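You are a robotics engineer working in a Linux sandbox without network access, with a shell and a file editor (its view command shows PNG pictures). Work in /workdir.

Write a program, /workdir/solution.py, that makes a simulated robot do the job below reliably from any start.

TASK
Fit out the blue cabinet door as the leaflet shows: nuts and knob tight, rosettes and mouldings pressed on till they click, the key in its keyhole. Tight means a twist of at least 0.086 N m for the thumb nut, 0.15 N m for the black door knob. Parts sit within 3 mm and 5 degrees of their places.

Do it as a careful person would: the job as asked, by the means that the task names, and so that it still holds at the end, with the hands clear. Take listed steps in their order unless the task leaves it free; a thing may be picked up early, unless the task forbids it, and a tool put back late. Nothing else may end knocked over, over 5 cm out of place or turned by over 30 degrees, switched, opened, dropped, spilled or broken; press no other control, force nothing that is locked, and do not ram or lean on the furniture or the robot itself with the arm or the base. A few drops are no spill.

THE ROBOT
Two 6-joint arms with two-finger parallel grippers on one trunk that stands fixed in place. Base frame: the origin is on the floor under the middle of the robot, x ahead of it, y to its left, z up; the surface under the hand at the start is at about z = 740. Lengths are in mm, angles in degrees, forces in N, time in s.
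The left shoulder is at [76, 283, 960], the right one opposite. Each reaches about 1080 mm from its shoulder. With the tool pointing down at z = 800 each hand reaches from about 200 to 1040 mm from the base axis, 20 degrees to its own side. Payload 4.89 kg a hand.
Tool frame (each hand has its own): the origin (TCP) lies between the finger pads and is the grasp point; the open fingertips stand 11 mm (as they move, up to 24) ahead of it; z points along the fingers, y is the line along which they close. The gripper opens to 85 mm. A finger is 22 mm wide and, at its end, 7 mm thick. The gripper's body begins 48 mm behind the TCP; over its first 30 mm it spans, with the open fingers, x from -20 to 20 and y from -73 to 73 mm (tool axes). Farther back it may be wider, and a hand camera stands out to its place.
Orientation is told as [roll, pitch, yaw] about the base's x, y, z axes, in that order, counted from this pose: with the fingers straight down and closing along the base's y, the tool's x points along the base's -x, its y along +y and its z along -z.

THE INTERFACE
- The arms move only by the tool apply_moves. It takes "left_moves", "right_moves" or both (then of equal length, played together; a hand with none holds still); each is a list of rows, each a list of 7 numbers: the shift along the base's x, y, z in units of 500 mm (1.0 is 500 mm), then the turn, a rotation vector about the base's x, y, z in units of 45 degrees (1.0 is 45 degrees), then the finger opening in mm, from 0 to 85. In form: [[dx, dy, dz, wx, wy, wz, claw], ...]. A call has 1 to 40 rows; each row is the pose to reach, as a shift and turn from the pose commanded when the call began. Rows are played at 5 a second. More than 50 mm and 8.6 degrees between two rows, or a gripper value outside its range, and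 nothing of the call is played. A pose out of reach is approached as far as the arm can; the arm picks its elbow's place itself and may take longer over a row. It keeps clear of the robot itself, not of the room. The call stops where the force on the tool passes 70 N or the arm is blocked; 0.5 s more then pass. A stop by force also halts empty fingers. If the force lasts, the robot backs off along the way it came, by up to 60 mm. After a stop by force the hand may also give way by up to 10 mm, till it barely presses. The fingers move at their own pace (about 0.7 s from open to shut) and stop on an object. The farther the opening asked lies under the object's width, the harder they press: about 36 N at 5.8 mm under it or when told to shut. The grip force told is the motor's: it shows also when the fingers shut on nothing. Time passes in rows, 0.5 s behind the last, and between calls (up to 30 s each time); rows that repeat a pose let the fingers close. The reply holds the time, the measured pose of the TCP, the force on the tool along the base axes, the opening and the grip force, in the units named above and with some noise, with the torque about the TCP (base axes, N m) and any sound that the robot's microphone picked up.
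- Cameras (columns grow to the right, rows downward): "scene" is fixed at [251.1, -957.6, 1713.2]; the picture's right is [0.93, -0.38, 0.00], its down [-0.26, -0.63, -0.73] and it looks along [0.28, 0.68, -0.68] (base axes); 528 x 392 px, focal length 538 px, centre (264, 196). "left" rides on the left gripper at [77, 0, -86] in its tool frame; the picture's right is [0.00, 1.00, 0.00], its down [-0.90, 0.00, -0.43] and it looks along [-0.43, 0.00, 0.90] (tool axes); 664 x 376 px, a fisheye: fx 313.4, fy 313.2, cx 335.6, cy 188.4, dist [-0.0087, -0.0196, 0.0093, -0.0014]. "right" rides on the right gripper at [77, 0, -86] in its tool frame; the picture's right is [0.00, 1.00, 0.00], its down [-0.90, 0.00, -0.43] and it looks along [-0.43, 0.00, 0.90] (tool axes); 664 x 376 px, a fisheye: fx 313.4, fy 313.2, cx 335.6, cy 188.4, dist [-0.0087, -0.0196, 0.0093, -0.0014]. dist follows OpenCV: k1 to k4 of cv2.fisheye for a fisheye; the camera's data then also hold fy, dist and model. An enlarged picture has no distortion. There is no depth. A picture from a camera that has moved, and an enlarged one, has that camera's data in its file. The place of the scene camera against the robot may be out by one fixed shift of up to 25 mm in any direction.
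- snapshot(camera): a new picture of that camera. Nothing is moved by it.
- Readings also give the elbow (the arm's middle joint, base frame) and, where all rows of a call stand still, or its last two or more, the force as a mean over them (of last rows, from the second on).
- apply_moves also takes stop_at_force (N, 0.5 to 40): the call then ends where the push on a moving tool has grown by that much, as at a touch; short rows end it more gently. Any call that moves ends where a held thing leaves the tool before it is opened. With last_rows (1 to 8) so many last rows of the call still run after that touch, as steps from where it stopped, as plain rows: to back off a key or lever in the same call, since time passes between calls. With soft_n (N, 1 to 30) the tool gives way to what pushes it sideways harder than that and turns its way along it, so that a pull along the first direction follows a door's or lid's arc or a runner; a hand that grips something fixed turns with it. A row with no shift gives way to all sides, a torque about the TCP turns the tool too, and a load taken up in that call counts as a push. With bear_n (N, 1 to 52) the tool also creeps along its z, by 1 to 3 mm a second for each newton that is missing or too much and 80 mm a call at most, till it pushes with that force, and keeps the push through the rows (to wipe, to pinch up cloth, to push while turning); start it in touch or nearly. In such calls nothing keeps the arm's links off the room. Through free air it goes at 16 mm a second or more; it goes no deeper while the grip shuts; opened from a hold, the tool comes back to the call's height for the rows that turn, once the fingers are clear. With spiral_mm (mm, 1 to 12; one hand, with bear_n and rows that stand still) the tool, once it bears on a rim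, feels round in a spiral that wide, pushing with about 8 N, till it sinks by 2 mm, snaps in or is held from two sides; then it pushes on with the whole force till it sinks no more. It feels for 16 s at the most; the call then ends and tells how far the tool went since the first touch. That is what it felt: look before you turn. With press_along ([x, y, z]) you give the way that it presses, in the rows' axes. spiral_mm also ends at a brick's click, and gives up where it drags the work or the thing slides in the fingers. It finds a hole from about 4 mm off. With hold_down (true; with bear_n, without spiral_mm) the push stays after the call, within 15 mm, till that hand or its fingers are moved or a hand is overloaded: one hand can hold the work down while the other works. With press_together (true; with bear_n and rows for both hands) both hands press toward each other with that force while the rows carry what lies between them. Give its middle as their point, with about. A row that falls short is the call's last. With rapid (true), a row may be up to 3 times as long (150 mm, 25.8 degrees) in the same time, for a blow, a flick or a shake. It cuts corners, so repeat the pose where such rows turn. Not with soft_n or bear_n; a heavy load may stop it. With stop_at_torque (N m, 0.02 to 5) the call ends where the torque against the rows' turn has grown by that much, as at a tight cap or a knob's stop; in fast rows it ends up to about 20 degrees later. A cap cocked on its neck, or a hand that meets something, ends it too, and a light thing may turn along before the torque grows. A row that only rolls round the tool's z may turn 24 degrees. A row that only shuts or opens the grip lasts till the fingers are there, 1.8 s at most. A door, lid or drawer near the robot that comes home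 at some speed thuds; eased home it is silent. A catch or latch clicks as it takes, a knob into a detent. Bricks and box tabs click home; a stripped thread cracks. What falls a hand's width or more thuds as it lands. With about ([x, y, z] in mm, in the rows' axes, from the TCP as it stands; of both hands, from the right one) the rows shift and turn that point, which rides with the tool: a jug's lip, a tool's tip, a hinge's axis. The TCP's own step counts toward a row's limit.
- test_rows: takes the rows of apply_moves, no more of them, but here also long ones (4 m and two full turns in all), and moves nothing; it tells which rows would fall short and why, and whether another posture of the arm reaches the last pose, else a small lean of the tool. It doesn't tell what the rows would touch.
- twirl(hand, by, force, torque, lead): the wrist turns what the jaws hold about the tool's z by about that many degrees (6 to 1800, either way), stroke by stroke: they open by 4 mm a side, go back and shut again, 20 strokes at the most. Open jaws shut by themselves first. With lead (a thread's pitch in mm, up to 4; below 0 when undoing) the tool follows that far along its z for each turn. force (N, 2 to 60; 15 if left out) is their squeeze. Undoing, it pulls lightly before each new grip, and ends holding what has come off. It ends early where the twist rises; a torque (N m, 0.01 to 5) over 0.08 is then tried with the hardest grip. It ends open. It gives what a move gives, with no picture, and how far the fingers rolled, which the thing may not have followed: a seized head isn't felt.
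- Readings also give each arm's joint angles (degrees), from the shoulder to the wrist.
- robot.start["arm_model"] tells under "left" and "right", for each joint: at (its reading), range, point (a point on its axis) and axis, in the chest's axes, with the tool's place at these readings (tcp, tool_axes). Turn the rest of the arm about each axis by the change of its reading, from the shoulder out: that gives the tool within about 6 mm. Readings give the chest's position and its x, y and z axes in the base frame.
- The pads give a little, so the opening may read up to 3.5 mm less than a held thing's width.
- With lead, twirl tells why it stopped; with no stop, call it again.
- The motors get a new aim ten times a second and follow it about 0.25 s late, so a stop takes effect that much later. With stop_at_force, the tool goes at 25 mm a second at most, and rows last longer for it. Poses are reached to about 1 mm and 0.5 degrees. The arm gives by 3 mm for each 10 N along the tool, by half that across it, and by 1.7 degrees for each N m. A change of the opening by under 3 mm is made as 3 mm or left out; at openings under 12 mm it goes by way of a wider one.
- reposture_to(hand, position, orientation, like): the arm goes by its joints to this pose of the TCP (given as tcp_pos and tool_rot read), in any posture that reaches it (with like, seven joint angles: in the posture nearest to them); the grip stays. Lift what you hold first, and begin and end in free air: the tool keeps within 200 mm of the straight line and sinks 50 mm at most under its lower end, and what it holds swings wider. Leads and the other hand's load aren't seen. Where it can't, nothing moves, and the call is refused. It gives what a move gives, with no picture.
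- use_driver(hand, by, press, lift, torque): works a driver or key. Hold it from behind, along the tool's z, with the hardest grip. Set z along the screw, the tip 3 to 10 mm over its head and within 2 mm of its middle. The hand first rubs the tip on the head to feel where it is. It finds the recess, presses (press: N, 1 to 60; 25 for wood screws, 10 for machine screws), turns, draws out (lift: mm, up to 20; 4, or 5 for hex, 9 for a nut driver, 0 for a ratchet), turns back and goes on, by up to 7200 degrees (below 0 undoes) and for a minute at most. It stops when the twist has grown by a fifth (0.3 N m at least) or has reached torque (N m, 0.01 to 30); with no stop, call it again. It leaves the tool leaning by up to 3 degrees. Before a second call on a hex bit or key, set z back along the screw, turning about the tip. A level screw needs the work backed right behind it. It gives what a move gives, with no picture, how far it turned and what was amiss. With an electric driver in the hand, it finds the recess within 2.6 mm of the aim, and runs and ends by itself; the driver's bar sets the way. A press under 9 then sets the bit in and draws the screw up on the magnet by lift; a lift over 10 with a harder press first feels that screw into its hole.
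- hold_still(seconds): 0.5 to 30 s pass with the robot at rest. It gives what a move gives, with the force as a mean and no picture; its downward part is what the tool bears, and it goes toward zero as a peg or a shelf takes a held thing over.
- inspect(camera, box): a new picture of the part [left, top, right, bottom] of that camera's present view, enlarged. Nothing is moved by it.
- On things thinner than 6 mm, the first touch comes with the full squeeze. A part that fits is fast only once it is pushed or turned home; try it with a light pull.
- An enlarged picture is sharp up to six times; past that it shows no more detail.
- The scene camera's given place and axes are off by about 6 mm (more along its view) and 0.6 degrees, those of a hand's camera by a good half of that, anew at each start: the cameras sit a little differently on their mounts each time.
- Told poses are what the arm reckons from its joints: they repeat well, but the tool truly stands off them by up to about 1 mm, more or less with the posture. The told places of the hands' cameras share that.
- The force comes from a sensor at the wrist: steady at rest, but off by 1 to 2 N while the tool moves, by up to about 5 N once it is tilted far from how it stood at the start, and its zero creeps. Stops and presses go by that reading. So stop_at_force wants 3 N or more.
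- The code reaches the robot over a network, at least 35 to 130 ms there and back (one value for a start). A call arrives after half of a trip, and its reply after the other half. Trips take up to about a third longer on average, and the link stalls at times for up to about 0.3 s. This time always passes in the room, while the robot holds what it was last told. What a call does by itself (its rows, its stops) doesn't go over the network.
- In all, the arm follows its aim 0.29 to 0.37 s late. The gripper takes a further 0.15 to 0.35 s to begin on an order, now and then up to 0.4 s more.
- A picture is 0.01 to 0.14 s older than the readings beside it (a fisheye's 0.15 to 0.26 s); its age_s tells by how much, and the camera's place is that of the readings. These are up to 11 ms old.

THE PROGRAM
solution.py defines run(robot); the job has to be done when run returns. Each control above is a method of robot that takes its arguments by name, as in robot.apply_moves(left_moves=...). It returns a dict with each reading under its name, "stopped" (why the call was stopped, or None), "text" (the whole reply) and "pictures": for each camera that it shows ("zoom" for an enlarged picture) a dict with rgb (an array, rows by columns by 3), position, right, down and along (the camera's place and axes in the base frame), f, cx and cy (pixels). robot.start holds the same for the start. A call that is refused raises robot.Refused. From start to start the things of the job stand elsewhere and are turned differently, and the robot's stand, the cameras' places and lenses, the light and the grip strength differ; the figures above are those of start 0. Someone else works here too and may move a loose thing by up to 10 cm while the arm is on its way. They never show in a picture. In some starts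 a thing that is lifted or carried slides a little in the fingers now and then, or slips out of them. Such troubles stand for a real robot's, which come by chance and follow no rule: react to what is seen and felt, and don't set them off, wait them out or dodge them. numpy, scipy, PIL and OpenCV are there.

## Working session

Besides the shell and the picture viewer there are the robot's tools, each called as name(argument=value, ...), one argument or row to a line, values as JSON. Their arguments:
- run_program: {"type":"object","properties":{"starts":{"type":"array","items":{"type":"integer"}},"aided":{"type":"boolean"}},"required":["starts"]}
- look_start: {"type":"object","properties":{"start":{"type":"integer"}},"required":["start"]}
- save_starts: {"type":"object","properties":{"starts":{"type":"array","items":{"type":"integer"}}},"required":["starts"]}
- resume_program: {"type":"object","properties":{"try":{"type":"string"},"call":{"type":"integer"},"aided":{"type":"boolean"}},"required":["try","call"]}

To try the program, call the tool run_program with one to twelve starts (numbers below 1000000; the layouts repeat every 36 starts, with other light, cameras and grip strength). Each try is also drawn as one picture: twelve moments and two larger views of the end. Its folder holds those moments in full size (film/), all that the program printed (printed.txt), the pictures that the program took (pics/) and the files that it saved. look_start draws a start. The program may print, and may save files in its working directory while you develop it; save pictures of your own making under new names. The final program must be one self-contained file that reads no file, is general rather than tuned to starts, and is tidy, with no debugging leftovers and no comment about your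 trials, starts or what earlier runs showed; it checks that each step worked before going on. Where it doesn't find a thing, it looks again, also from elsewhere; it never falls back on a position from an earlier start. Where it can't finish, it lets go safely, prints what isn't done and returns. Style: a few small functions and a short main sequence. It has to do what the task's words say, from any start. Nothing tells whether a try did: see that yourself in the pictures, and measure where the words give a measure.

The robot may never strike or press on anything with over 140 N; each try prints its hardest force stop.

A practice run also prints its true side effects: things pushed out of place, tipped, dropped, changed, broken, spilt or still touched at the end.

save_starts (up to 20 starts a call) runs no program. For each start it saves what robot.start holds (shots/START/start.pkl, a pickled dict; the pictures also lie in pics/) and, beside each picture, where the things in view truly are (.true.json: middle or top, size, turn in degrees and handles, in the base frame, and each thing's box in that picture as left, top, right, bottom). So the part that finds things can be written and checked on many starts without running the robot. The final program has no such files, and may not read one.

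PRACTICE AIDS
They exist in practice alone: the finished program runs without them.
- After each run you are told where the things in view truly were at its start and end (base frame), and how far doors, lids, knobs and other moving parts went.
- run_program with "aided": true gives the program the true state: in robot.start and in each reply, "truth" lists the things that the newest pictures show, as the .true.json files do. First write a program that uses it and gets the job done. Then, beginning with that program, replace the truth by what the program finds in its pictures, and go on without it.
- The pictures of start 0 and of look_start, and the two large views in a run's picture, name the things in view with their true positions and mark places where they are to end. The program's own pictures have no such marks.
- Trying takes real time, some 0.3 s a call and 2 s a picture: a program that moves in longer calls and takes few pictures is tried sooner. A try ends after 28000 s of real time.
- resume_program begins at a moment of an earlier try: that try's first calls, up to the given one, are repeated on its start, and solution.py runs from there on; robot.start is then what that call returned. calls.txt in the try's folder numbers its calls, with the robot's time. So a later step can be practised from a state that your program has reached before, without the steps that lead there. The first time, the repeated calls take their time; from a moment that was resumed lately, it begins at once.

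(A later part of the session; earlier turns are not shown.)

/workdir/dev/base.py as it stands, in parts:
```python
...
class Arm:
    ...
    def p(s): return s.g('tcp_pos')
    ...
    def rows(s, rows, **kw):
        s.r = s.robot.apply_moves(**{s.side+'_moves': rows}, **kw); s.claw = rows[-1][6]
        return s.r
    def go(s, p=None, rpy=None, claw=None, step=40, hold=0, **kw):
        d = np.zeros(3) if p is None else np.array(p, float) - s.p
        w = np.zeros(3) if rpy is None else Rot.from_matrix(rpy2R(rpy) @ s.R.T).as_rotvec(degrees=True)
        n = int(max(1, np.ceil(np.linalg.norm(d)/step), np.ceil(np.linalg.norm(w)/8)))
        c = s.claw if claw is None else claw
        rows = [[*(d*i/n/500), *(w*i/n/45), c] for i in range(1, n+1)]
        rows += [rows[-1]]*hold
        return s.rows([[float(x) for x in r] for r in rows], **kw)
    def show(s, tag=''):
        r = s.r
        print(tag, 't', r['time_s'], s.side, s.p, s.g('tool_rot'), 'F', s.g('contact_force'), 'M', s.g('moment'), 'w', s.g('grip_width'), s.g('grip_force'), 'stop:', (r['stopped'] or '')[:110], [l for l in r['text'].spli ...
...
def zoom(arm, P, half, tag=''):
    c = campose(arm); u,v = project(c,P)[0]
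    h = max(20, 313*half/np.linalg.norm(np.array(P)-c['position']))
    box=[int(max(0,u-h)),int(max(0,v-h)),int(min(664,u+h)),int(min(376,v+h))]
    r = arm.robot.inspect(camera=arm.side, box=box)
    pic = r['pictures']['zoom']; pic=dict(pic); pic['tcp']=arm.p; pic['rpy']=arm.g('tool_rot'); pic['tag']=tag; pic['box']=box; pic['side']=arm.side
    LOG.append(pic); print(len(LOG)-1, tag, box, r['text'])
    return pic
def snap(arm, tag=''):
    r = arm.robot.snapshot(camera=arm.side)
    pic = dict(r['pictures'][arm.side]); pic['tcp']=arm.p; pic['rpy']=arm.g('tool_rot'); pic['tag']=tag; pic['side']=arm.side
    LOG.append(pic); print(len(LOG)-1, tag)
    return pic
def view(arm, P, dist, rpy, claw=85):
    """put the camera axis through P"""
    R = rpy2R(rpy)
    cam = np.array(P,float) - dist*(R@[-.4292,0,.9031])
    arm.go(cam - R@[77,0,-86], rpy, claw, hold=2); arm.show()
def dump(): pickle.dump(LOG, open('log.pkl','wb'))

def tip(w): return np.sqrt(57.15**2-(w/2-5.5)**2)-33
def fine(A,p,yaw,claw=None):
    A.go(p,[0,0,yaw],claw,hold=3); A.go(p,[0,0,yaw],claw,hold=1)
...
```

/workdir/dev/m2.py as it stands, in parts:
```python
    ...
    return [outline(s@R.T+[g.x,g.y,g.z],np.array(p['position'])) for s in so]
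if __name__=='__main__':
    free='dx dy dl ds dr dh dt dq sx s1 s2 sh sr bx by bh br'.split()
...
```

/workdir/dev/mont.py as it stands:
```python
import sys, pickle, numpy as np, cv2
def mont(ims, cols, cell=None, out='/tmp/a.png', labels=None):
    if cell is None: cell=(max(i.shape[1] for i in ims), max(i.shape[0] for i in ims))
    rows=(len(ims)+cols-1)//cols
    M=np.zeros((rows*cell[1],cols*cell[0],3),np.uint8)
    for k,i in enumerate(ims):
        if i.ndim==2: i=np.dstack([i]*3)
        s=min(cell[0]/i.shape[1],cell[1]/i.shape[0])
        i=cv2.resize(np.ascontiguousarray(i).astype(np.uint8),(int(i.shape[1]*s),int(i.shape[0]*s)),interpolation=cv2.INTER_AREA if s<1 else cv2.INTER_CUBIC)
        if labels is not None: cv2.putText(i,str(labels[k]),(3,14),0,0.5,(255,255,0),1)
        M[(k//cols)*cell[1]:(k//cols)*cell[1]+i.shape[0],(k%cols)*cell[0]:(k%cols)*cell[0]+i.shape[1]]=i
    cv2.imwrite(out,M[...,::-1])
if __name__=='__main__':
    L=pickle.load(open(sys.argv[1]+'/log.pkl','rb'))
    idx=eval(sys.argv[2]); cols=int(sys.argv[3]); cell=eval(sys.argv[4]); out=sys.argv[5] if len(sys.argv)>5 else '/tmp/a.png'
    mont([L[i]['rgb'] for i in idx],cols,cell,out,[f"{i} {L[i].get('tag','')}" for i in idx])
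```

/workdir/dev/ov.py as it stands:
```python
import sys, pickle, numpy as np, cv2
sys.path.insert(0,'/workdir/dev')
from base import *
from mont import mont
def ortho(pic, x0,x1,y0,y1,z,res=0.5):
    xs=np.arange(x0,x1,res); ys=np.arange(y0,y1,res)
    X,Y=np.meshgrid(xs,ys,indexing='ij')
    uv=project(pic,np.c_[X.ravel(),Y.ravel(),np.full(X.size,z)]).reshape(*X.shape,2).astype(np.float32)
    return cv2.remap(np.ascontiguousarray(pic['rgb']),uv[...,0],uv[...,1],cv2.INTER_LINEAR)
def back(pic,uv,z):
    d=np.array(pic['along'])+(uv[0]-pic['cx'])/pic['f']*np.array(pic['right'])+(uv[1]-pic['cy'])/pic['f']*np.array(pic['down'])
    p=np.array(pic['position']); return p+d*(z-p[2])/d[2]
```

View /tmp/a.png

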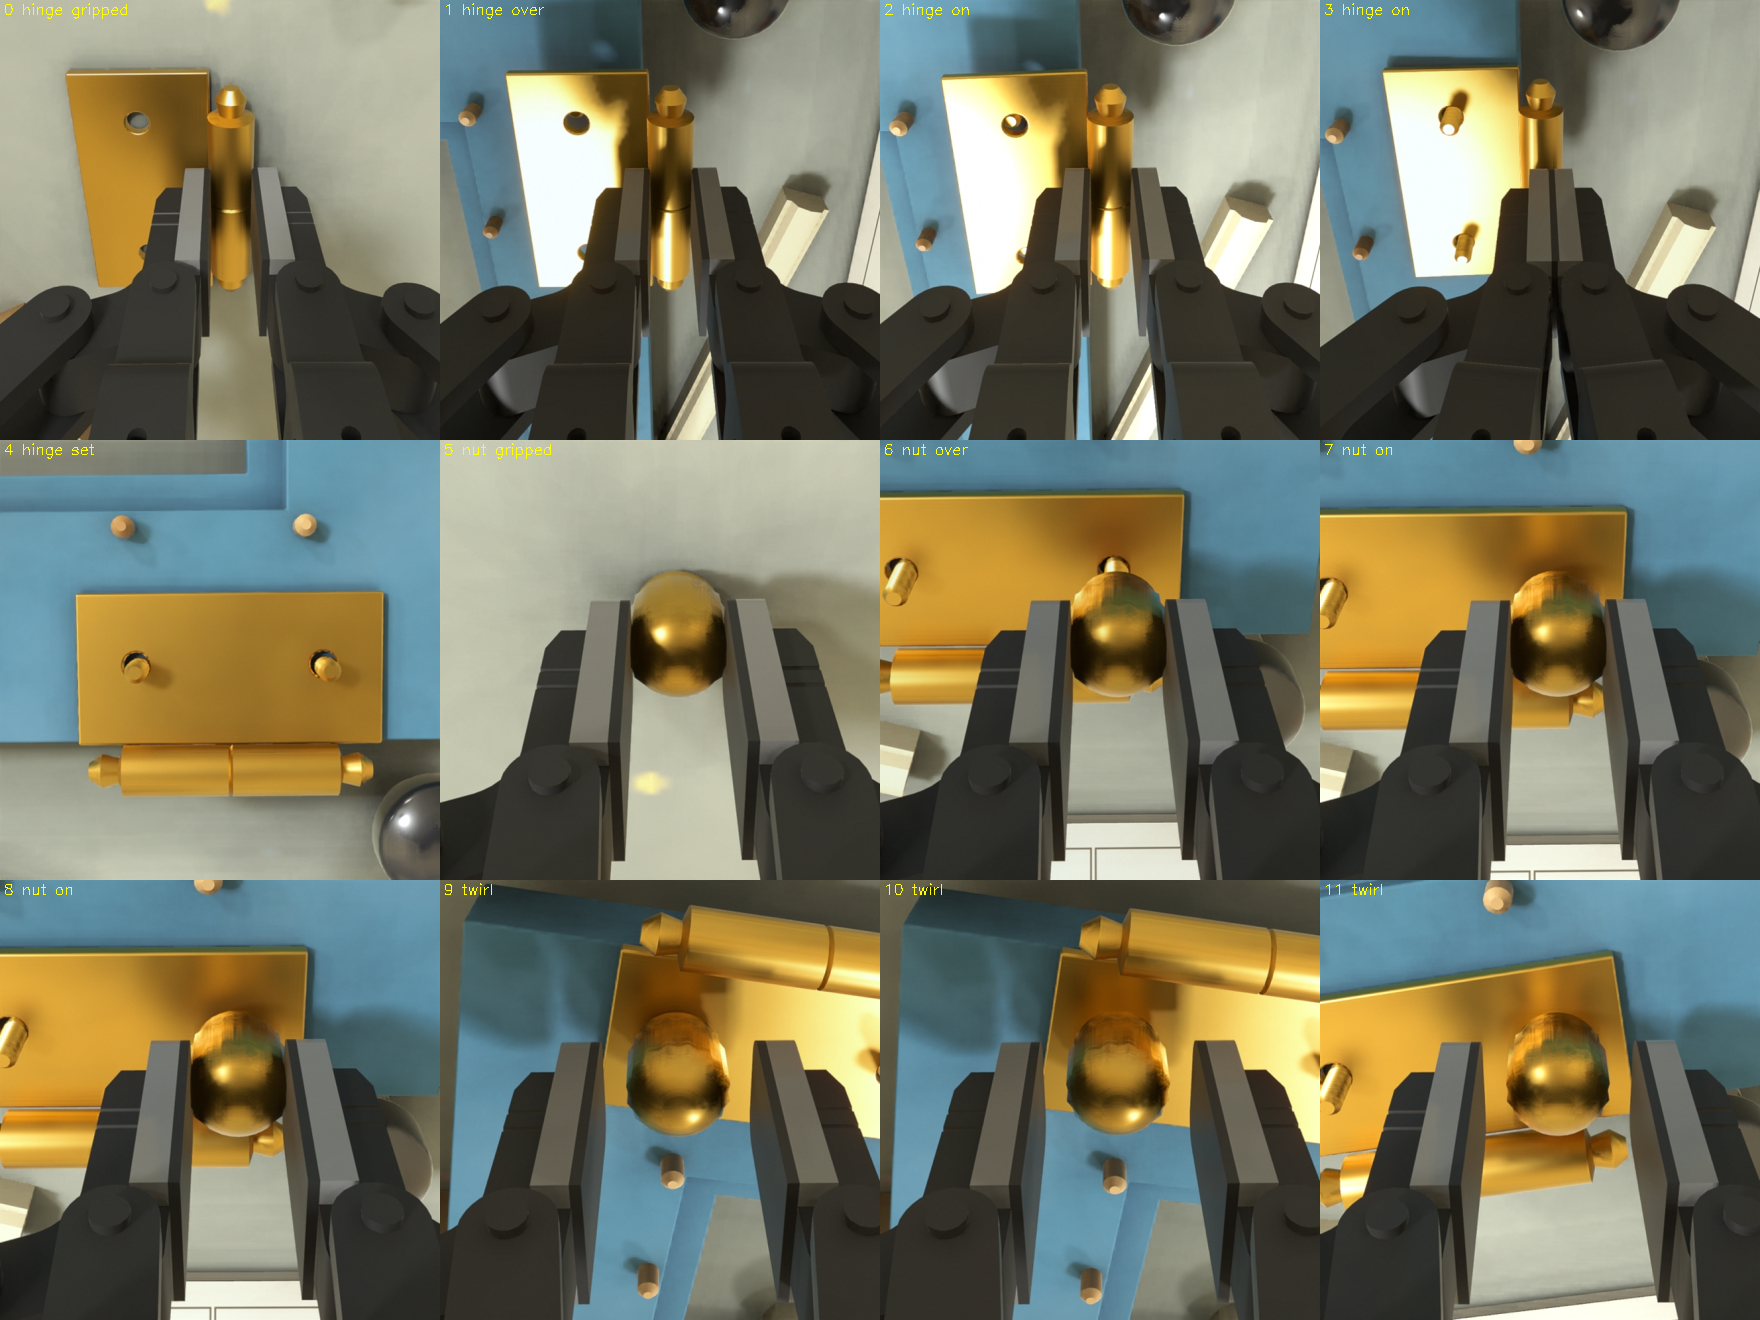

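```bash
cd /workdir; cat > dev/room.py <<'EOF'
import sys,json,glob; sys.path.insert(0,'/workdir/dev')
from ov import *
def find_door(st):
    res=2.; acc=0; cnt=0
    for c,pic in st['pictures'].items():
        im=ortho(pic,300,1100,-500,500,772,res).astype(float)
        seen=im.sum(2)>120
        b=(im[...,2]-im[...,0])/(im.sum(2)+30)
        ref=np.median(b[seen])
        w=1 if c!='scene' else .5
        acc=acc+w*np.where(seen,np.where(b-ref>.08,1,-1),0)
    best=None
    for yaw in np.arange(-10,11,1.):
        g=np.mgrid[-100:101,-100:101]*res; a=np.radians(yaw)
        X=g[0]*np.cos(a)+g[1]*np.sin(a); Y=-g[0]*np.sin(a)+g[1]*np.cos(a)
        box=lambda x,y:(abs(X)<x)&(abs(Y)<y)
        T=(2.*(box(115,150)&~box(51,89))-box(130,165)).astype(np.float32)
        sc=cv2.filter2D(acc.astype(np.float32),-1,T,borderType=cv2.BORDER_CONSTANT)
        i,j=np.unravel_index(sc.argmax(),sc.shape)
        if best is None or sc.max()>best[0]: best=(sc.max(),300+i*res,-500+j*res,yaw)
    return best
if __name__=='__main__':
    T=pickle.load(open('/workdir/dev/truth.pkl','rb')); doors={}; A=[];B=[]
    for s in range(20):
        st=pickle.load(open(f'/workdir/shots/{s}/start.pkl','rb'))
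        b=find_door(st); doors[s]=b[1:]; print(s,b)
        x,y=b[1:3]
        a=ortho(st['pictures']['right'],x-450,x+500,y-750,y+100,740,1.25); c=ortho(st['pictures']['left'],x-450,x+500,y+100,y+750,740,1.25)
        A.append(np.hstack([a,c])); B.append(ortho(st['pictures']['scene'],x-450,x+500,y-750,y+750,740,1.25))
    pickle.dump(doors,open('/workdir/dev/doors.pkl','wb'))
    def med(A):
        A=np.array(A,float); A[A.sum(-1)<150]=np.nan
        im=np.nan_to_num(np.nanmedian(A,0)).astype(np.uint8)[::-1,::-1].copy()
        for s in range(20):
            for t in T[s]:
                X,Y=t['centre'][0]-doors[s][0],t['centre'][1]-doors[s][1]
                cv2.circle(im,(int((750-Y)/1.25),int((500-X)/1.25)),2,(255,0,255) if 'moul' not in t['name'] else (255,0,0),-1)
        for v in range(-700,701,100): cv2.putText(im,str(v),(int((750-v)/1.25)-10,12),0,.4,(255,255,0)); cv2.line(im,(int((750-v)/1.25),14),(int((750-v)/1.25),22),(255,255,0))
        for v in range(-400,501,100): cv2.putText(im,str(v),(10,int((500-v)/1.25)+4),0,.4,(255,255,0)); cv2.line(im,(0,int((500-v)/1.25)),(8,int((500-v)/1.25)),(255,255,0))
        return im
    mont([med(A),med(B)],1)
EOF
python dev/room.py 2>/dev/null
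```

```text
0 (np.float32(39159.5), np.float64(622.0), np.float64(-38.0), np.float64(1.0))
1 (np.float32(33308.5), np.float64(714.0), np.float64(-42.0), np.float64(-1.0))
2 (np.float32(34475.0), np.float64(664.0), np.float64(-44.0), np.float64(-1.0))
3 (np.float32(36038.5), np.float64(766.0), np.float64(-42.0), np.float64(1.0))
4 (np.float32(37535.5), np.float64(666.0), np.float64(-40.0), np.float64(1.0))
5 (np.float32(36279.5), np.float64(716.0), np.float64(-40.0), np.float64(1.0))
6 (np.float32(38176.0), np.float64(616.0), np.float64(58.0), np.float64(-1.0))
7 (np.float32(38423.0), np.float64(618.0), np.float64(-40.0), np.float64(1.0))
8 (np.float32(36247.5), np.float64(760.0), np.float64(-38.0), np.float64(1.0))
9 (np.float32(33333.5), np.float64(666.0), np.float64(-36.0), np.float64(1.0))
10 (np.float32(39856.5), np.float64(614.0), np.float64(16.0), np.float64(1.0))
11 (np.float32(41725.0), np.float64(666.0), np.float64(-42.0), np.float64(-1.0))
12 (np.float32(36652.5), np.float64(616.0), np.float64(14.0), np.float64(1.0))
13 (np.float32(34031.5), np.float64(710.0), np.float64(4.0), np.float64(-1.0))
14 (np.float32(39631.0), np.float64(618.0), np.float64(12.0), np.float64(1.0))
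15 (np.float32(35145.5), np.float64(714.0), np.float64(-38.0), np.float64(1.0))
16 (np.float32(34444.5), np.float64(760.0), np.float64(22.0), np.float64(-1.0))
17 (np.float32(40283.5), np.float64(618.0), np.float64(-38.0), np.float64(1.0))
18 (np.float32(41231.0), np.float64(666.0), np.float64(-42.0), np.float64(-1.0))
19 (np.float32(32380.5), np.float64(710.0), np.float64(-36.0), np.float64(1.0))
```

View /tmp/a.png

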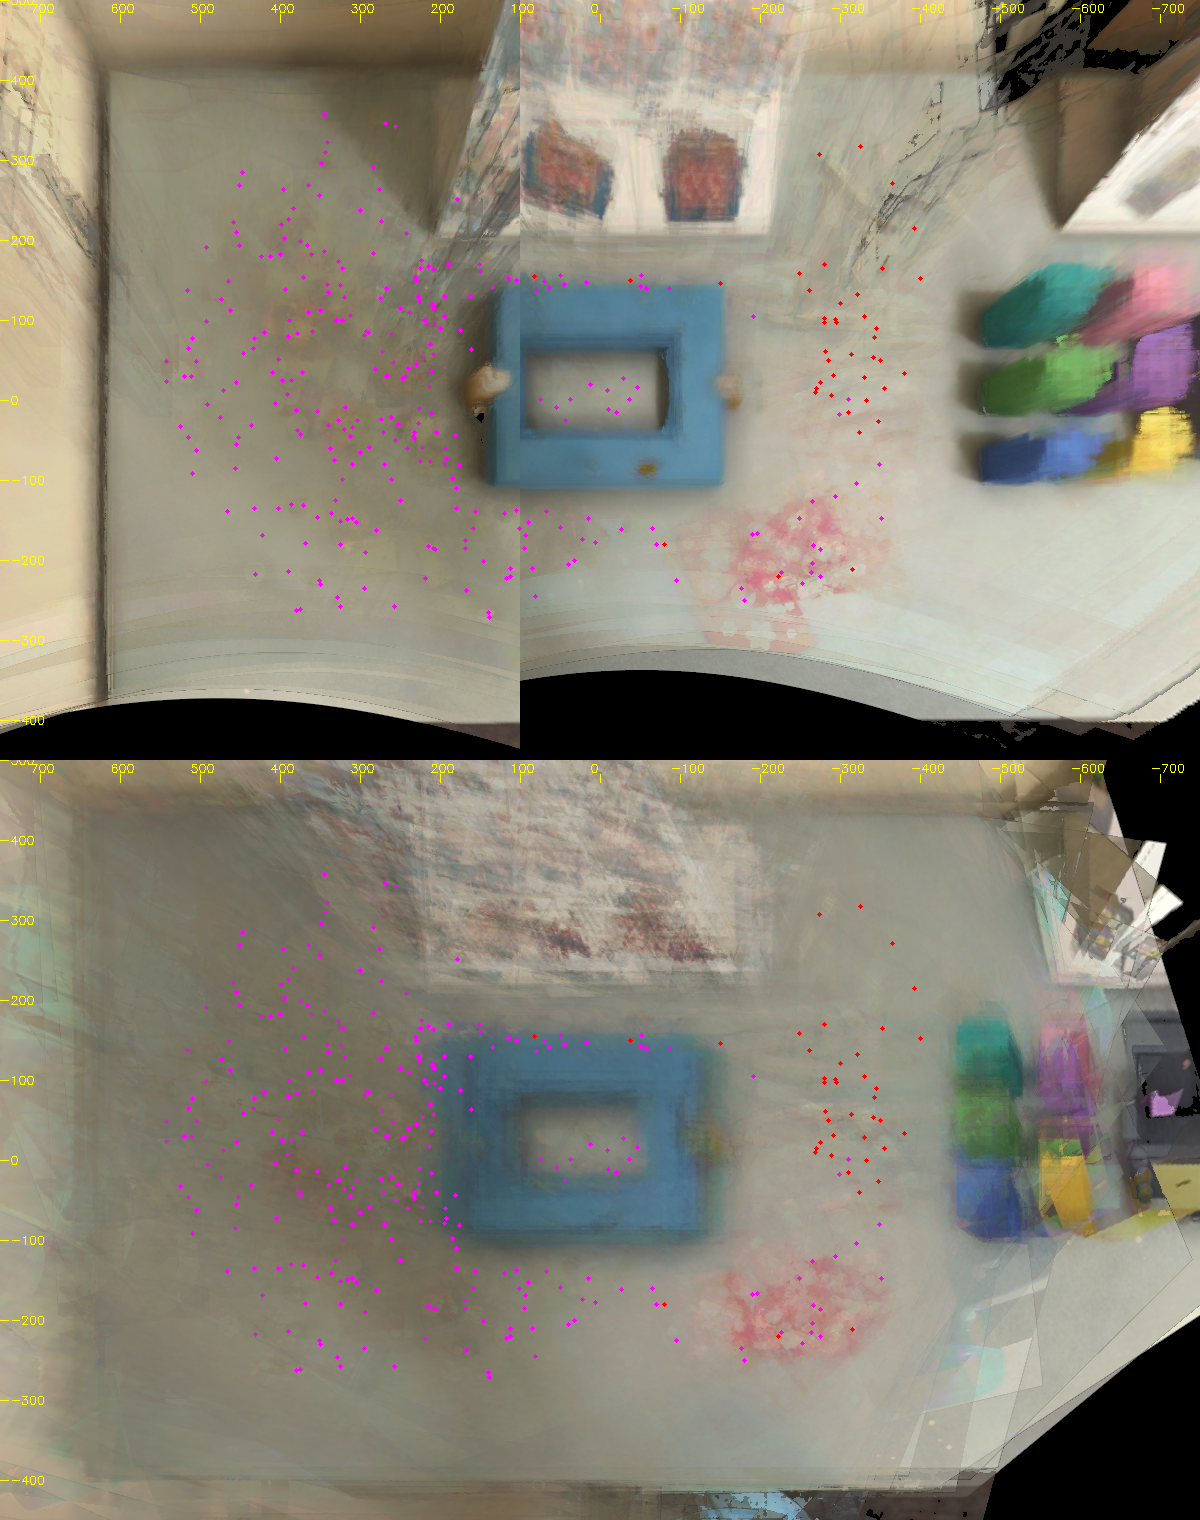

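```bash
cd /workdir; cat > dev/e5.py <<'EOF'
D=np.array([620,-40,772.])
def held(A,tag,h=35): zoom(A,A.p+A.R@[0,0,20],h,tag)
def pick(A,c,yaw,w,h,tag,half=35):
    c=np.array([*c,740.]); A.go([*A.p[:2],max(A.p[2],880)]); A.go(c+[0,0,140],[0,0,yaw],w+14); fine(A,c+[0,0,h+tip(w)],yaw,w+14); A.go(claw=0,hold=3); A.show('grip '+tag); held(A,tag+' gripped',half)
    A.go(c+[0,0,140])
def run(robot):
    R = Arm(robot,'right'); L = Arm(robot,'left')
    R.go([500,-400,1050],[0,0,0])
    L.go([800,420,950],[0,0,-90]); view(L,[930,165,860],380,[0,-45,-80]); snap(L,'leaflet'); zoom(L,[930,165,860],200,'leaflet')
    view(L,[930,165,860],420,[0,-30,-40]); zoom(L,[930,165,860],200,'leaflet')
    L.go([700,400,950],[0,0,0]);
    # rosette
    pick(L,[581,167],0,26,3,'rosette')
    t=D+[-64,102,0]; L.go(t+[0,0,80]); fine(L,t+[0,0,12+3+tip(26)],0); held(L,'over')
    L.go(t+[0,0,tip(26)],step=2,stop_at_force=4); L.show('lowered')
    L.go(t+[0,0,-6+tip(26)],step=1,stop_at_force=25); L.show('pressed'); print(L.r['text']); print(L.r.keys())
    L.go(claw=36,hold=3); L.go(L.p+[0,0,60])
    # rosette 2 off by 2 mm, with spiral
    pick(L,[597,5],0,26,3,'rosette')
    t=D+[64,102,0]+[1.5,2,0]; L.go(t+[0,0,80]); fine(L,t+[0,0,12+3+tip(26)],0)
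    L.go(t+[0,0,tip(26)],step=2,stop_at_force=4); L.show('lowered')
    L.rows([[0,0,0,0,0,0,0]]*5,bear_n=25,spiral_mm=4); L.show('spiral')
    L.go(claw=36,hold=3); L.go(L.p+[0,0,60])
    # key
    pick(L,[701,352],-96,4,47,'key',45)
    t=D+[-96,-58,0]; L.go(t+[0,0,120],[0,0,-90]); fine(L,t+[0,0,40+5+tip(4)],-90); held(L,'key over',45)
    L.go(t+[0,0,tip(4)+10],step=2,stop_at_force=4); L.show('lowered'); held(L,'key in',45)
    L.rows([[0,0,0,0,0,0,0]]*5,bear_n=6,spiral_mm=4); L.show('spiral'); held(L,'key in',45)
    L.go(claw=20,hold=3); L.go(L.p+[0,0,60]); L.go([450,350,950],[0,0,0])
    # panel
    pick(R,[474,-287],-10,34,6,'boss',110)
    t=D+[0,0,-5]; R.go(t+[0,0,110],[0,0,0]); fine(R,t+[0,0,14+6+tip(34)],0); held(R,'panel over',110); snap(R)
    R.go(t+[0,0,tip(34)],step=2,stop_at_force=4); R.show('lowered'); held(R,'panel in',110)
    R.rows([[0,0,0,0,0,0,0]]*5,bear_n=6,spiral_mm=4); R.show('spiral'); held(R,'panel in',110)
    R.go(claw=48,hold=3); R.go(R.p+[0,0,60])
    # moulding
    pick(R,[780,-287],-83,18,2,'long',90)
    t=D+[64,0,0]; R.go(t+[0,0,110],[0,0,-90]); fine(R,t+[0,0,12+2+tip(18)],-90); held(R,'over',90)
    R.go(t+[0,0,tip(18)],step=2,stop_at_force=4); R.show('lowered')
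    R.rows([[0,0,0,0,0,0,0]]*5,bear_n=35,spiral_mm=4); R.show('spiral'); held(R,'in',90)
    R.go(claw=28,hold=3); R.go(R.p+[0,0,60])
    view(R,D,330,[0,10,0]); zoom(R,D,170)
    dump()
EOF
cat dev/base.py dev/e5.py > solution.py
```

```text
(no output)
```

run_program(
  starts=[0],
)

```text
start 0: the program ran to its end; ended at 150 s after 91 calls; force stops 0; side effects: none; picture: runs/007_start0/film.png
truly, at the start (base frame, mm): brass hinge middle [608.0, 315.0, 746.0], turned 56.0 degrees; brass hinge middle [446.0, 130.0, 746.0], turned -147.0 degrees; knob backplate middle [968.0, 230.0, 744.0], turned 52.0 degrees; stencilled panel middle [474.0, -287.0, 749.0], turned 170.0 degrees; cabinet key middle [701.0, 352.0, 777.0], turned -96.0 degrees; thumb nut middle [772.0, 191.0, 750.0], turned 151.0 degrees; thumb nut middle [756.0, 302.0, 750.0], turned -44.0 degrees; thumb nut middle [523.0, 284.0, 750.0], turned -169.0 degrees; thumb nut middle [364.0, 219.0, 750.0], turned -56.0 degrees; black door knob middle [763.0, 97.0, 756.0], turned 164.0 degrees; carved rosette middle [597.0, 5.0, 748.0], turned -68.0 degrees; carved rosette middle [651.0, 481.0, 748.0], turned -147.0 degrees; carved rosette middle [581.0, 167.0, 748.0], turned -111.0 degrees; carved rosette middle [830.0, 204.0, 748.0], turned 30.0 degrees; long moulding middle [780.0, -287.0, 746.0], turned -83.0 degrees; long moulding middle [772.0, -76.0, 746.0], turned -108.0 degrees
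truly, at the end (base frame, mm): brass hinge middle [608.0, 315.0, 746.0], turned 56.0 degrees; brass hinge middle [446.0, 130.0, 746.0], turned -147.0 degrees; knob backplate middle [968.0, 230.0, 744.0], turned 52.0 degrees; stencilled panel middle [626.0, -44.0, 785.0], turned -178.0 degrees; cabinet key middle [523.0, -100.0, 785.0], turned -89.0 degrees; thumb nut middle [772.0, 191.0, 750.0], turned 151.0 degrees; thumb nut middle [756.0, 302.0, 750.0], turned -44.0 degrees; thumb nut middle [523.0, 284.0, 750.0], turned -169.0 degrees; thumb nut middle [364.0, 219.0, 750.0], turned -56.0 degrees; black door knob middle [763.0, 97.0, 756.0], turned 164.0 degrees; carved rosette middle [684.0, 62.0, 780.0], turned -68.0 degrees; carved rosette middle [651.0, 481.0, 748.0], turned -147.0 degrees; carved rosette middle [556.0, 62.0, 780.0], turned -111.0 degrees; carved rosette middle [830.0, 204.0, 748.0], turned 30.0 degrees; long moulding middle [683.0, -39.0, 787.0], turned -92.0 degrees; long moulding middle [772.0, -76.0, 746.0], turned -108.0 degrees
 4.0 31.9 stop: stopped in row 5 (left hand): the force on the tool changed by as much as was asked; the commanded pose now li []
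8 key in [228, 138, 443, 353] 2.65 times; it has an f, cx and cy of its own
spiral t 77.3 left [523.2 -99.4 819.3] [  0.1   0.1 -90. ] F [ 0.  -0.7  0.3] M [0.09 0.03 0.  ] w 4.0 31.7 stop: stopped in row 5 (left hand): it sank and bears again, or is held from two sides; the commanded pose is now th ['the left tool went since the first touch: [-0.8, -1.5, -15.7]']
9 key in [228, 138, 443, 353] 2.65 times; it has an f, cx and cy of its own
grip boss t 91.2 right [ 474.2 -287.1  768.6] [ 0.  -0.1 -9.8] F [ 0.6 -0.9 -0.1] M [ 0.1   0.11 -0.01] w 31.6 35.6 stop:  []
10 boss gripped [72, 0, 598, 376] 0.74 times; it has an f, cx and cy of its own
11 panel over [72, 0, 598, 376] 0.74 times; it has an f, cx and cy of its own
12 
lowered t 98.8 right [621.5 -40.7 813.2] [ 0.1  0.2 -0.3] F [ 2.5 -1.8  2.1] M [ 0.05 -0.03  0.01] w 31.3 35.5 stop: stopped in row 3 (right hand): the force on the tool changed by as much as was asked; the commanded pose now l []
13 panel in [72, 0, 598, 376] 0.74 times; it has an f, cx and cy of its own
spiral t 106.7 right [624.8 -43.1 807.3] [-0.1  0.9 -0.6] F [-0.3 -1.4  1.5] M [ 0.01 -0.01 -0.02] w 31.3 35.7 stop: stopped in row 5 (right hand): it sank and bears again, or is held from two sides; the commanded pose is now t ['the right tool went since the first touch: [4.2, -2.3, -6.2]']
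14 panel in [72, 0, 598, 376] 0.74 times; it has an f, cx and cy of its own
grip long t 118.2 right [ 779.8 -286.8  765.6] [  0.2  -0.2 -83.3] F [ 0.  -0.4 -0.3] M [0.03 0.01 0.  ] w 18.0 35.5 stop:  []
15 long gripped [120, 31, 550, 376] 1.06 times; it has an f, cx and cy of its own
16 over [120, 31, 550, 376] 1.06 times; it has an f, cx and cy of its own
lowered t 125.6 right [684.1 -39.6 808.4] [  0.2  -0.1 -90.2] F [ 0.4 -0.4 -1. ] M [ 0.05  0.05 -0.01] w 18.0 35.8 stop: stopped in row 4 (right hand): the force on the tool changed by as much as was asked; the commanded pose now l []
spiral t 143.1 right [683.2 -38.7 804.8] [ -1.   -0.4 -91.7] F [ -1.1 -13.5   8.1] M [ 0.1  -0.09  0.25] w 18.0 35.6 stop:  ['the right tool went since the first touch: [-1.0, 0.6, -0.4]']
17 in [120, 31, 550, 376] 1.06 times; it has an f, cx and cy of its own
 t 150.0 right [593.2 -40.2 992.7] [ 0.2 10.  -0.1] F [ 0.1 -1.2 -0.6] M [ 0.15  0.06 -0.05] w 85.2 0.1 stop:  []
18  [174, 27, 496, 349] 1.66 times; it has an f, cx and cy of its own
```

```bash
cd /workdir; grep -v "times; it has" runs/007_start0/printed.txt | cut -c1-330; python dev/mont.py runs/007_start0 "range(3,19)" 4 "(440,440)" /tmp/a.png;  python dev/mont.py runs/007_start0 "range(3)" 3 "(664,664)" /tmp/b.png
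```

```text
 t 6.6 left [809.5 416.3 954.1] [  0.4  -4.6 -89.2] F [-0.6 -0.1 -0.1] M [ 0.   -0.08  0.  ] w 85.2 0.1 stop: stopped in row 3 (left hand): the arm was blocked (forearm on something outside); the commanded pose is now th ['the left forearm leant on something, up to 39 N']
0 leaflet
 t 9.2 left [ 748.9  316.5 1062.3] [  0.1 -30.3 -40.1] F [ 0.4 -0.5 -0.8] M [0.02 0.   0.02] w 85.2 0.0 stop:  ['the left forearm leant on something, up to 17 N']
grip rosette t 19.2 left [580.6 167.5 766.4] [ 0.   0.1 -0.4] F [ 0.2 -0.1  0.7] M [ 0.    0.02 -0.01] w 25.7 35.7 stop:  []
lowered t 26.7 left [556.1  62.1 799.5] [ 0.4  0.3 -0.3] F [-0.1  0.3  1.2] M [-0.06 -0.01  0.01] w 25.7 36.0 stop: stopped in row 8 (left hand): the force on the tool changed by as much as was asked; the commanded pose now li []
pressed t 29.4 left [556.2  62.  797.1] [ 0.3  0.  -0.3] F [-2.   1.6 15.6] M [0.02 0.13 0.  ] w 25.7 35.4 stop:  ['heard: snap']
time_s: 29.4
left_tcp_pos: [556.2, 62.0, 797.1]
left_tool_rot: [0.3, 0.0, -0.3]
left_contact_force: [-2.0, 1.6, 15.6]
left_moment: [0.02, 0.13, 0.0]
left_grip_width: 25.7
left_grip_force: 35.4
left_joint angles: [23.2, 32.0, 0.0, 103.9, 135.7, 90.2, 23.0]
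left_elbow: [263.9, 324.9, 1320.1]
right_tcp_pos: [499.5, -399.8, 1049.8]
right_tool_rot: [0.0, 0.0, 0.0]
right_contact_force: [0.4, -0.9, -0.5]
right_moment: [0.12, 0.07, -0.01]
right_grip_width: 85.2
right_grip_force: 0.0
right_joint angles: [-15.1, -8.5, 0.0, 111.5, 103.1, 90.0, -15.1]
right_elbow: [1.0, -397.2, 1380.0]
left joints allow a turn about the tool's z of: [190.0, -150.0]
chest position: [-0.1, 0.1, 959.9]
chest axes: [[1.0, 0.0, 0.0003], [0.0, 1.0, 0.0], [-0.0003, 0.0, 1.0]]
heard: snap
stops so far: 1
dict_keys(['stopped', 'text', 'time_s', 'left_tcp_pos', 'left_tool_rot', 'left_contact_force', 'left_moment', 'left_grip_width', 'left_grip_force', 'left_joint angles', 'left_elbow', 'right_tcp_pos', 'right_tool_rot', 'right_contact_force', 'right_moment', 'right_grip_width', 'right_grip_force', 'right_joint angles', 'right_elbo
grip rosette t 39.5 left [596.9   4.9 767.3] [ 0.3 -0.2 -0.3] F [ 0.6 -0.9 -1.2] M [0.13 0.08 0.  ] w 26.0 35.7 stop:  []
lowered t 46.4 left [685.   64.3 806.4] [ 0.3 -0.1 -0.3] F [-0.6 -0.5  0.7] M [ 0.09 -0.04  0.  ] w 26.0 35.7 stop: stopped in row 5 (left hand): the force on the tool changed by as much as was asked; the commanded pose now li []
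spiral t 51.3 left [684.   62.  799.2] [ 0.  -0.6 -0.3] F [0.8 0.7 1.2] M [-0.06 -0.06  0.01] w 26.0 36.0 stop: stopped in row 5 (left hand): it sank and bears again, or is held from two sides; the commanded pose is now th ['the left tool went since the first touch: [-1.1, -2.4, -7.1]', 'heard: snap']
grip key t 63.0 left [700.6 351.9 811.5] [  0.4  -0.1 -96. ] F [-0.2  0.4 -0.3] M [-0.05 -0.01 -0.01] w 4.0 32.2 stop:  []
lowered t 71.9 left [523.7 -97.8 835.2] [  0.1   0.4 -90. ] F [ 0.2 -0.4  0.2] M [0.04 0.01 0.  ] w 4.0 31.9 stop: stopped in row 5 (left hand): the force on the tool changed by as much as was asked; the commanded pose now li []
spiral t 77.3 left [523.2 -99.4 819.3] [  0.1   0.1 -90. ] F [ 0.  -0.7  0.3] M [0.09 0.03 0.  ] w 4.0 31.7 stop: stopped in row 5 (left hand): it sank and bears again, or is held from two sides; the commanded pose is now th ['the left tool went since the first touch: [-0.8, -1.5, -15.7]']
grip boss t 91.2 right [ 474.2 -287.1  768.6] [ 0.  -0.1 -9.8] F [ 0.6 -0.9 -0.1] M [ 0.1   0.11 -0.01] w 31.6 35.6 stop:  []
12 
lowered t 98.8 right [621.5 -40.7 813.2] [ 0.1  0.2 -0.3] F [ 2.5 -1.8  2.1] M [ 0.05 -0.03  0.01] w 31.3 35.5 stop: stopped in row 3 (right hand): the force on the tool changed by as much as was asked; the commanded pose now l []
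spiral t 106.7 right [624.8 -43.1 807.3] [-0.1  0.9 -0.6] F [-0.3 -1.4  1.5] M [ 0.01 -0.01 -0.02] w 31.3 35.7 stop: stopped in row 5 (right hand): it sank and bears again, or is held from two sides; the commanded pose is now t ['the right tool went since the first touch: [4.2, -2.3, -6.2]']
grip long t 118.2 right [ 779.8 -286.8  765.6] [  0.2  -0.2 -83.3] F [ 0.  -0.4 -0.3] M [0.03 0.01 0.  ] w 18.0 35.5 stop:  []
lowered t 125.6 right [684.1 -39.6 808.4] [  0.2  -0.1 -90.2] F [ 0.4 -0.4 -1. ] M [ 0.05  0.05 -0.01] w 18.0 35.8 stop: stopped in row 4 (right hand): the force on the tool changed by as much as was asked; the commanded pose now l []
spiral t 143.1 right [683.2 -38.7 804.8] [ -1.   -0.4 -91.7] F [ -1.1 -13.5   8.1] M [ 0.1  -0.09  0.25] w 18.0 35.6 stop:  ['the right tool went since the first touch: [-1.0, 0.6, -0.4]']
 t 150.0 right [593.2 -40.2 992.7] [ 0.2 10.  -0.1] F [ 0.1 -1.2 -0.6] M [ 0.15  0.06 -0.05] w 85.2 0.1 stop:  []
```

View /tmp/a.png

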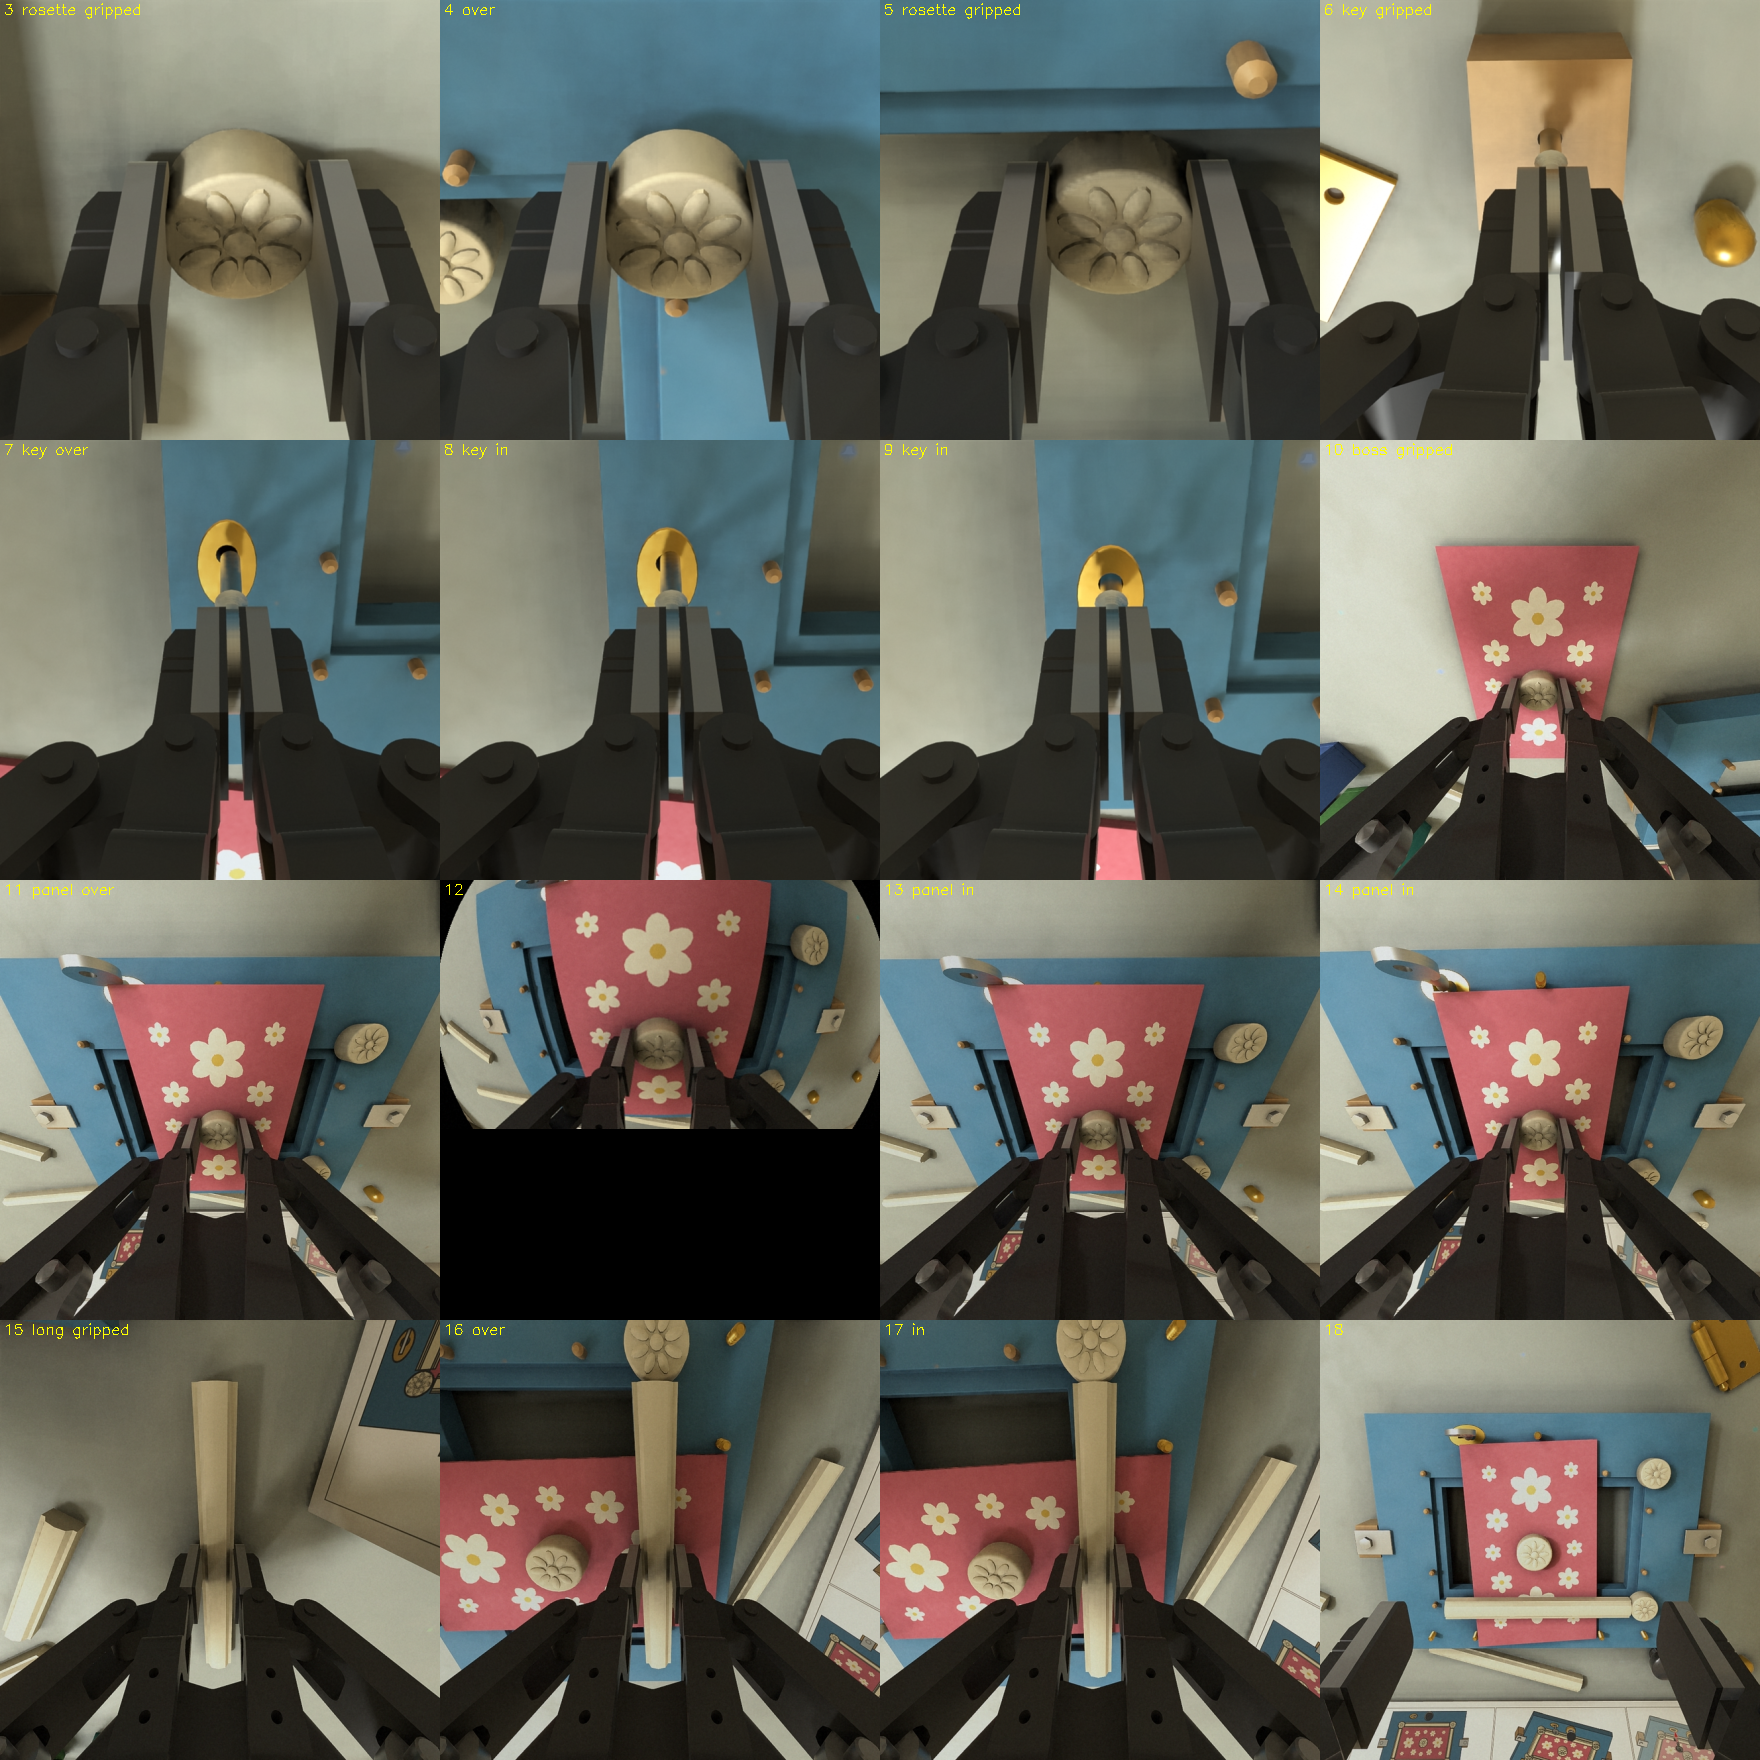

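View /tmp/b.png

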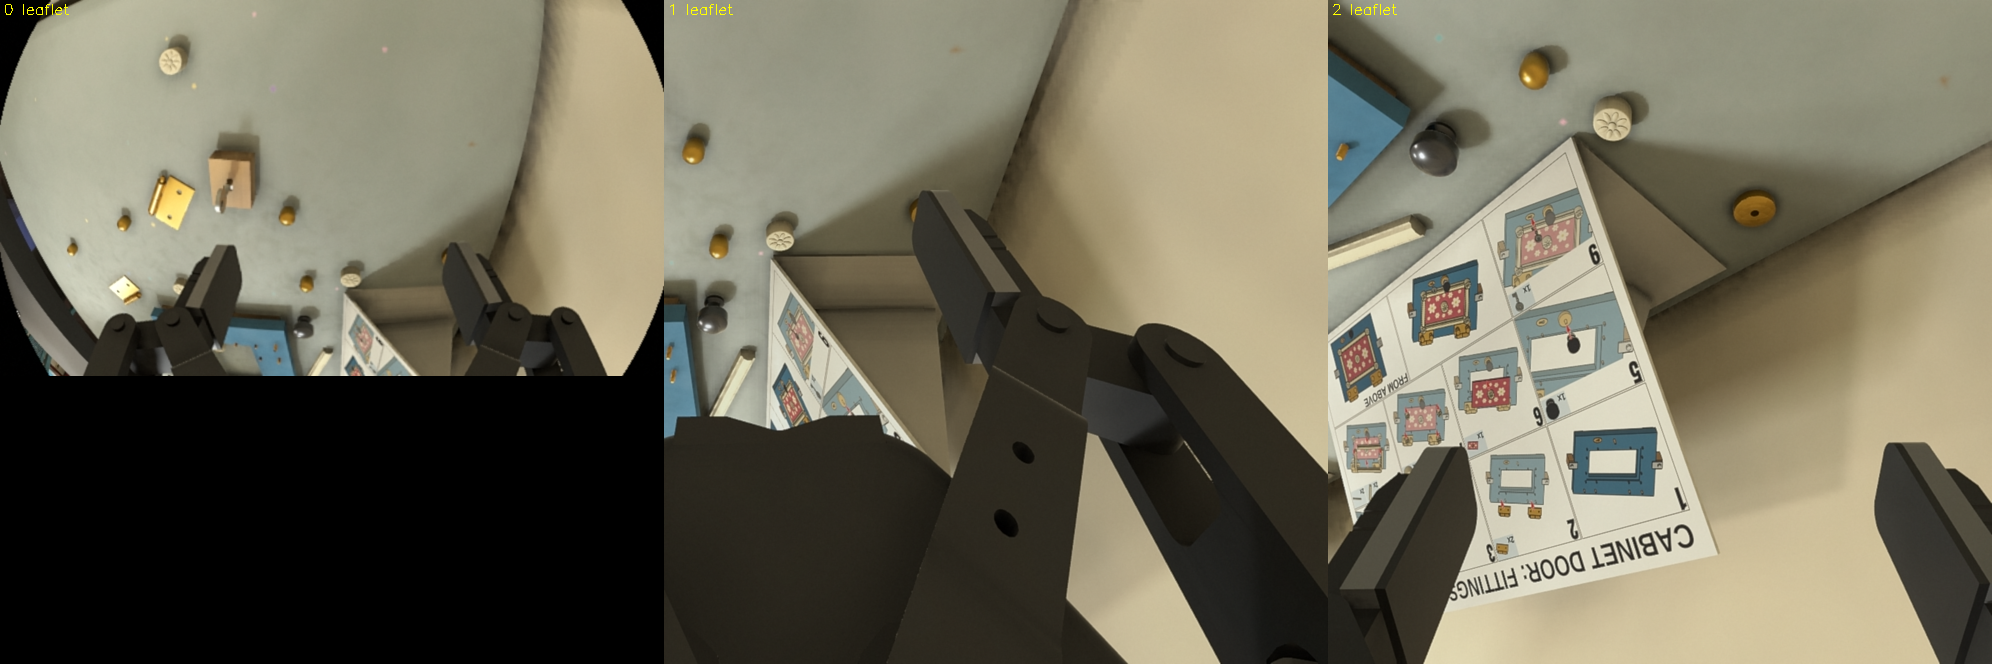

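```bash
cd /workdir; python - <<'EOF'
import sys; sys.path.insert(0,'dev')
from ov import *
L=pickle.load(open('runs/007_start0/log.pkl','rb'))
D=np.array([620,-40,740])
p=L[2]
def rayY(pic,uv,Y):
    d=np.array(pic['along'])+(uv[0]-pic['cx'])/pic['f']*np.array(pic['right'])+(uv[1]-pic['cy'])/pic['f']*np.array(pic['down'])
    q=np.array(pic['position']); return q+d*(Y-q[1])/d[1]
a=back(p,(245,138),741); b=back(p,(398,269),741); print(a-D,b-D, rayY(p,(390,553),a[1])-D, back(p,(324,303),741)-D)
p=L[1]; print(back(p,(108,259),741)-D, back(p,(275,310),741)-D,back(p,(150,308),741)-D)
import json
pic=json.load(open('runs/003_start0/pics/003_zoom.json'))
print(back(pic,(663-49,663-451),741)-D, back(pic,(663-639,663-451),741)-D)
st=pickle.load(open('shots/15/start.pkl','rb'))
ims=[cv2.resize(st['pictures'][c]['rgb'],None,fx=1.4,fy=1.4) for c in ('left','right')]
L5=pickle.load(open('runs/005_start0/log.pkl','rb'))
ims+= [L5[1]['rgb'],L5[3]['rgb']]
mont(ims,2)
for i in (0,1,3,4,5,7,9): print(i,L5[i]['tag'],L5[i]['position'],L5[i]['along'],L5[i]['f'])
EOF
```

```text
[208.74448197 206.28806992   1.        ] [398.50353676 208.43628245   1.        ] [364.19090473 206.28806992 261.1558771 ] [393.42945417 122.19749975   1.        ]
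[207.63060328 202.41458404   1.        ] [394.5205415  122.24341867   1.        ] [256.0350759  124.97637657   1.        ]
[208.3642799  214.21765579   1.        ] [ 207.07964348 -215.70362647    1.        ]
0 nut [317.  285.9 952.1] [ 9.517e-01  9.000e-04 -3.070e-01] 2477.0
1 key [489.8 352.2 838.7] [ 0.9593  0.0023 -0.2826] 1784.2
3 knob [724.9 320.2 835.2] [ 0.1629 -0.9282 -0.3347] 2477.0
4 rosette [608.5 284.8 855.2] [ 0.8542 -0.3093 -0.418 ] 2477.0
5 plate [732.4 230.5 850.3] [ 0.9109  0.0025 -0.4125] 2477.0
7 boss [ 435.1 -509.1  829.9] [ 0.165   0.9271 -0.3365] 2477.0
9 longend [ 807.9 -578.1  864.9] [-0.0728  0.8658 -0.495 ] 2477.0
```

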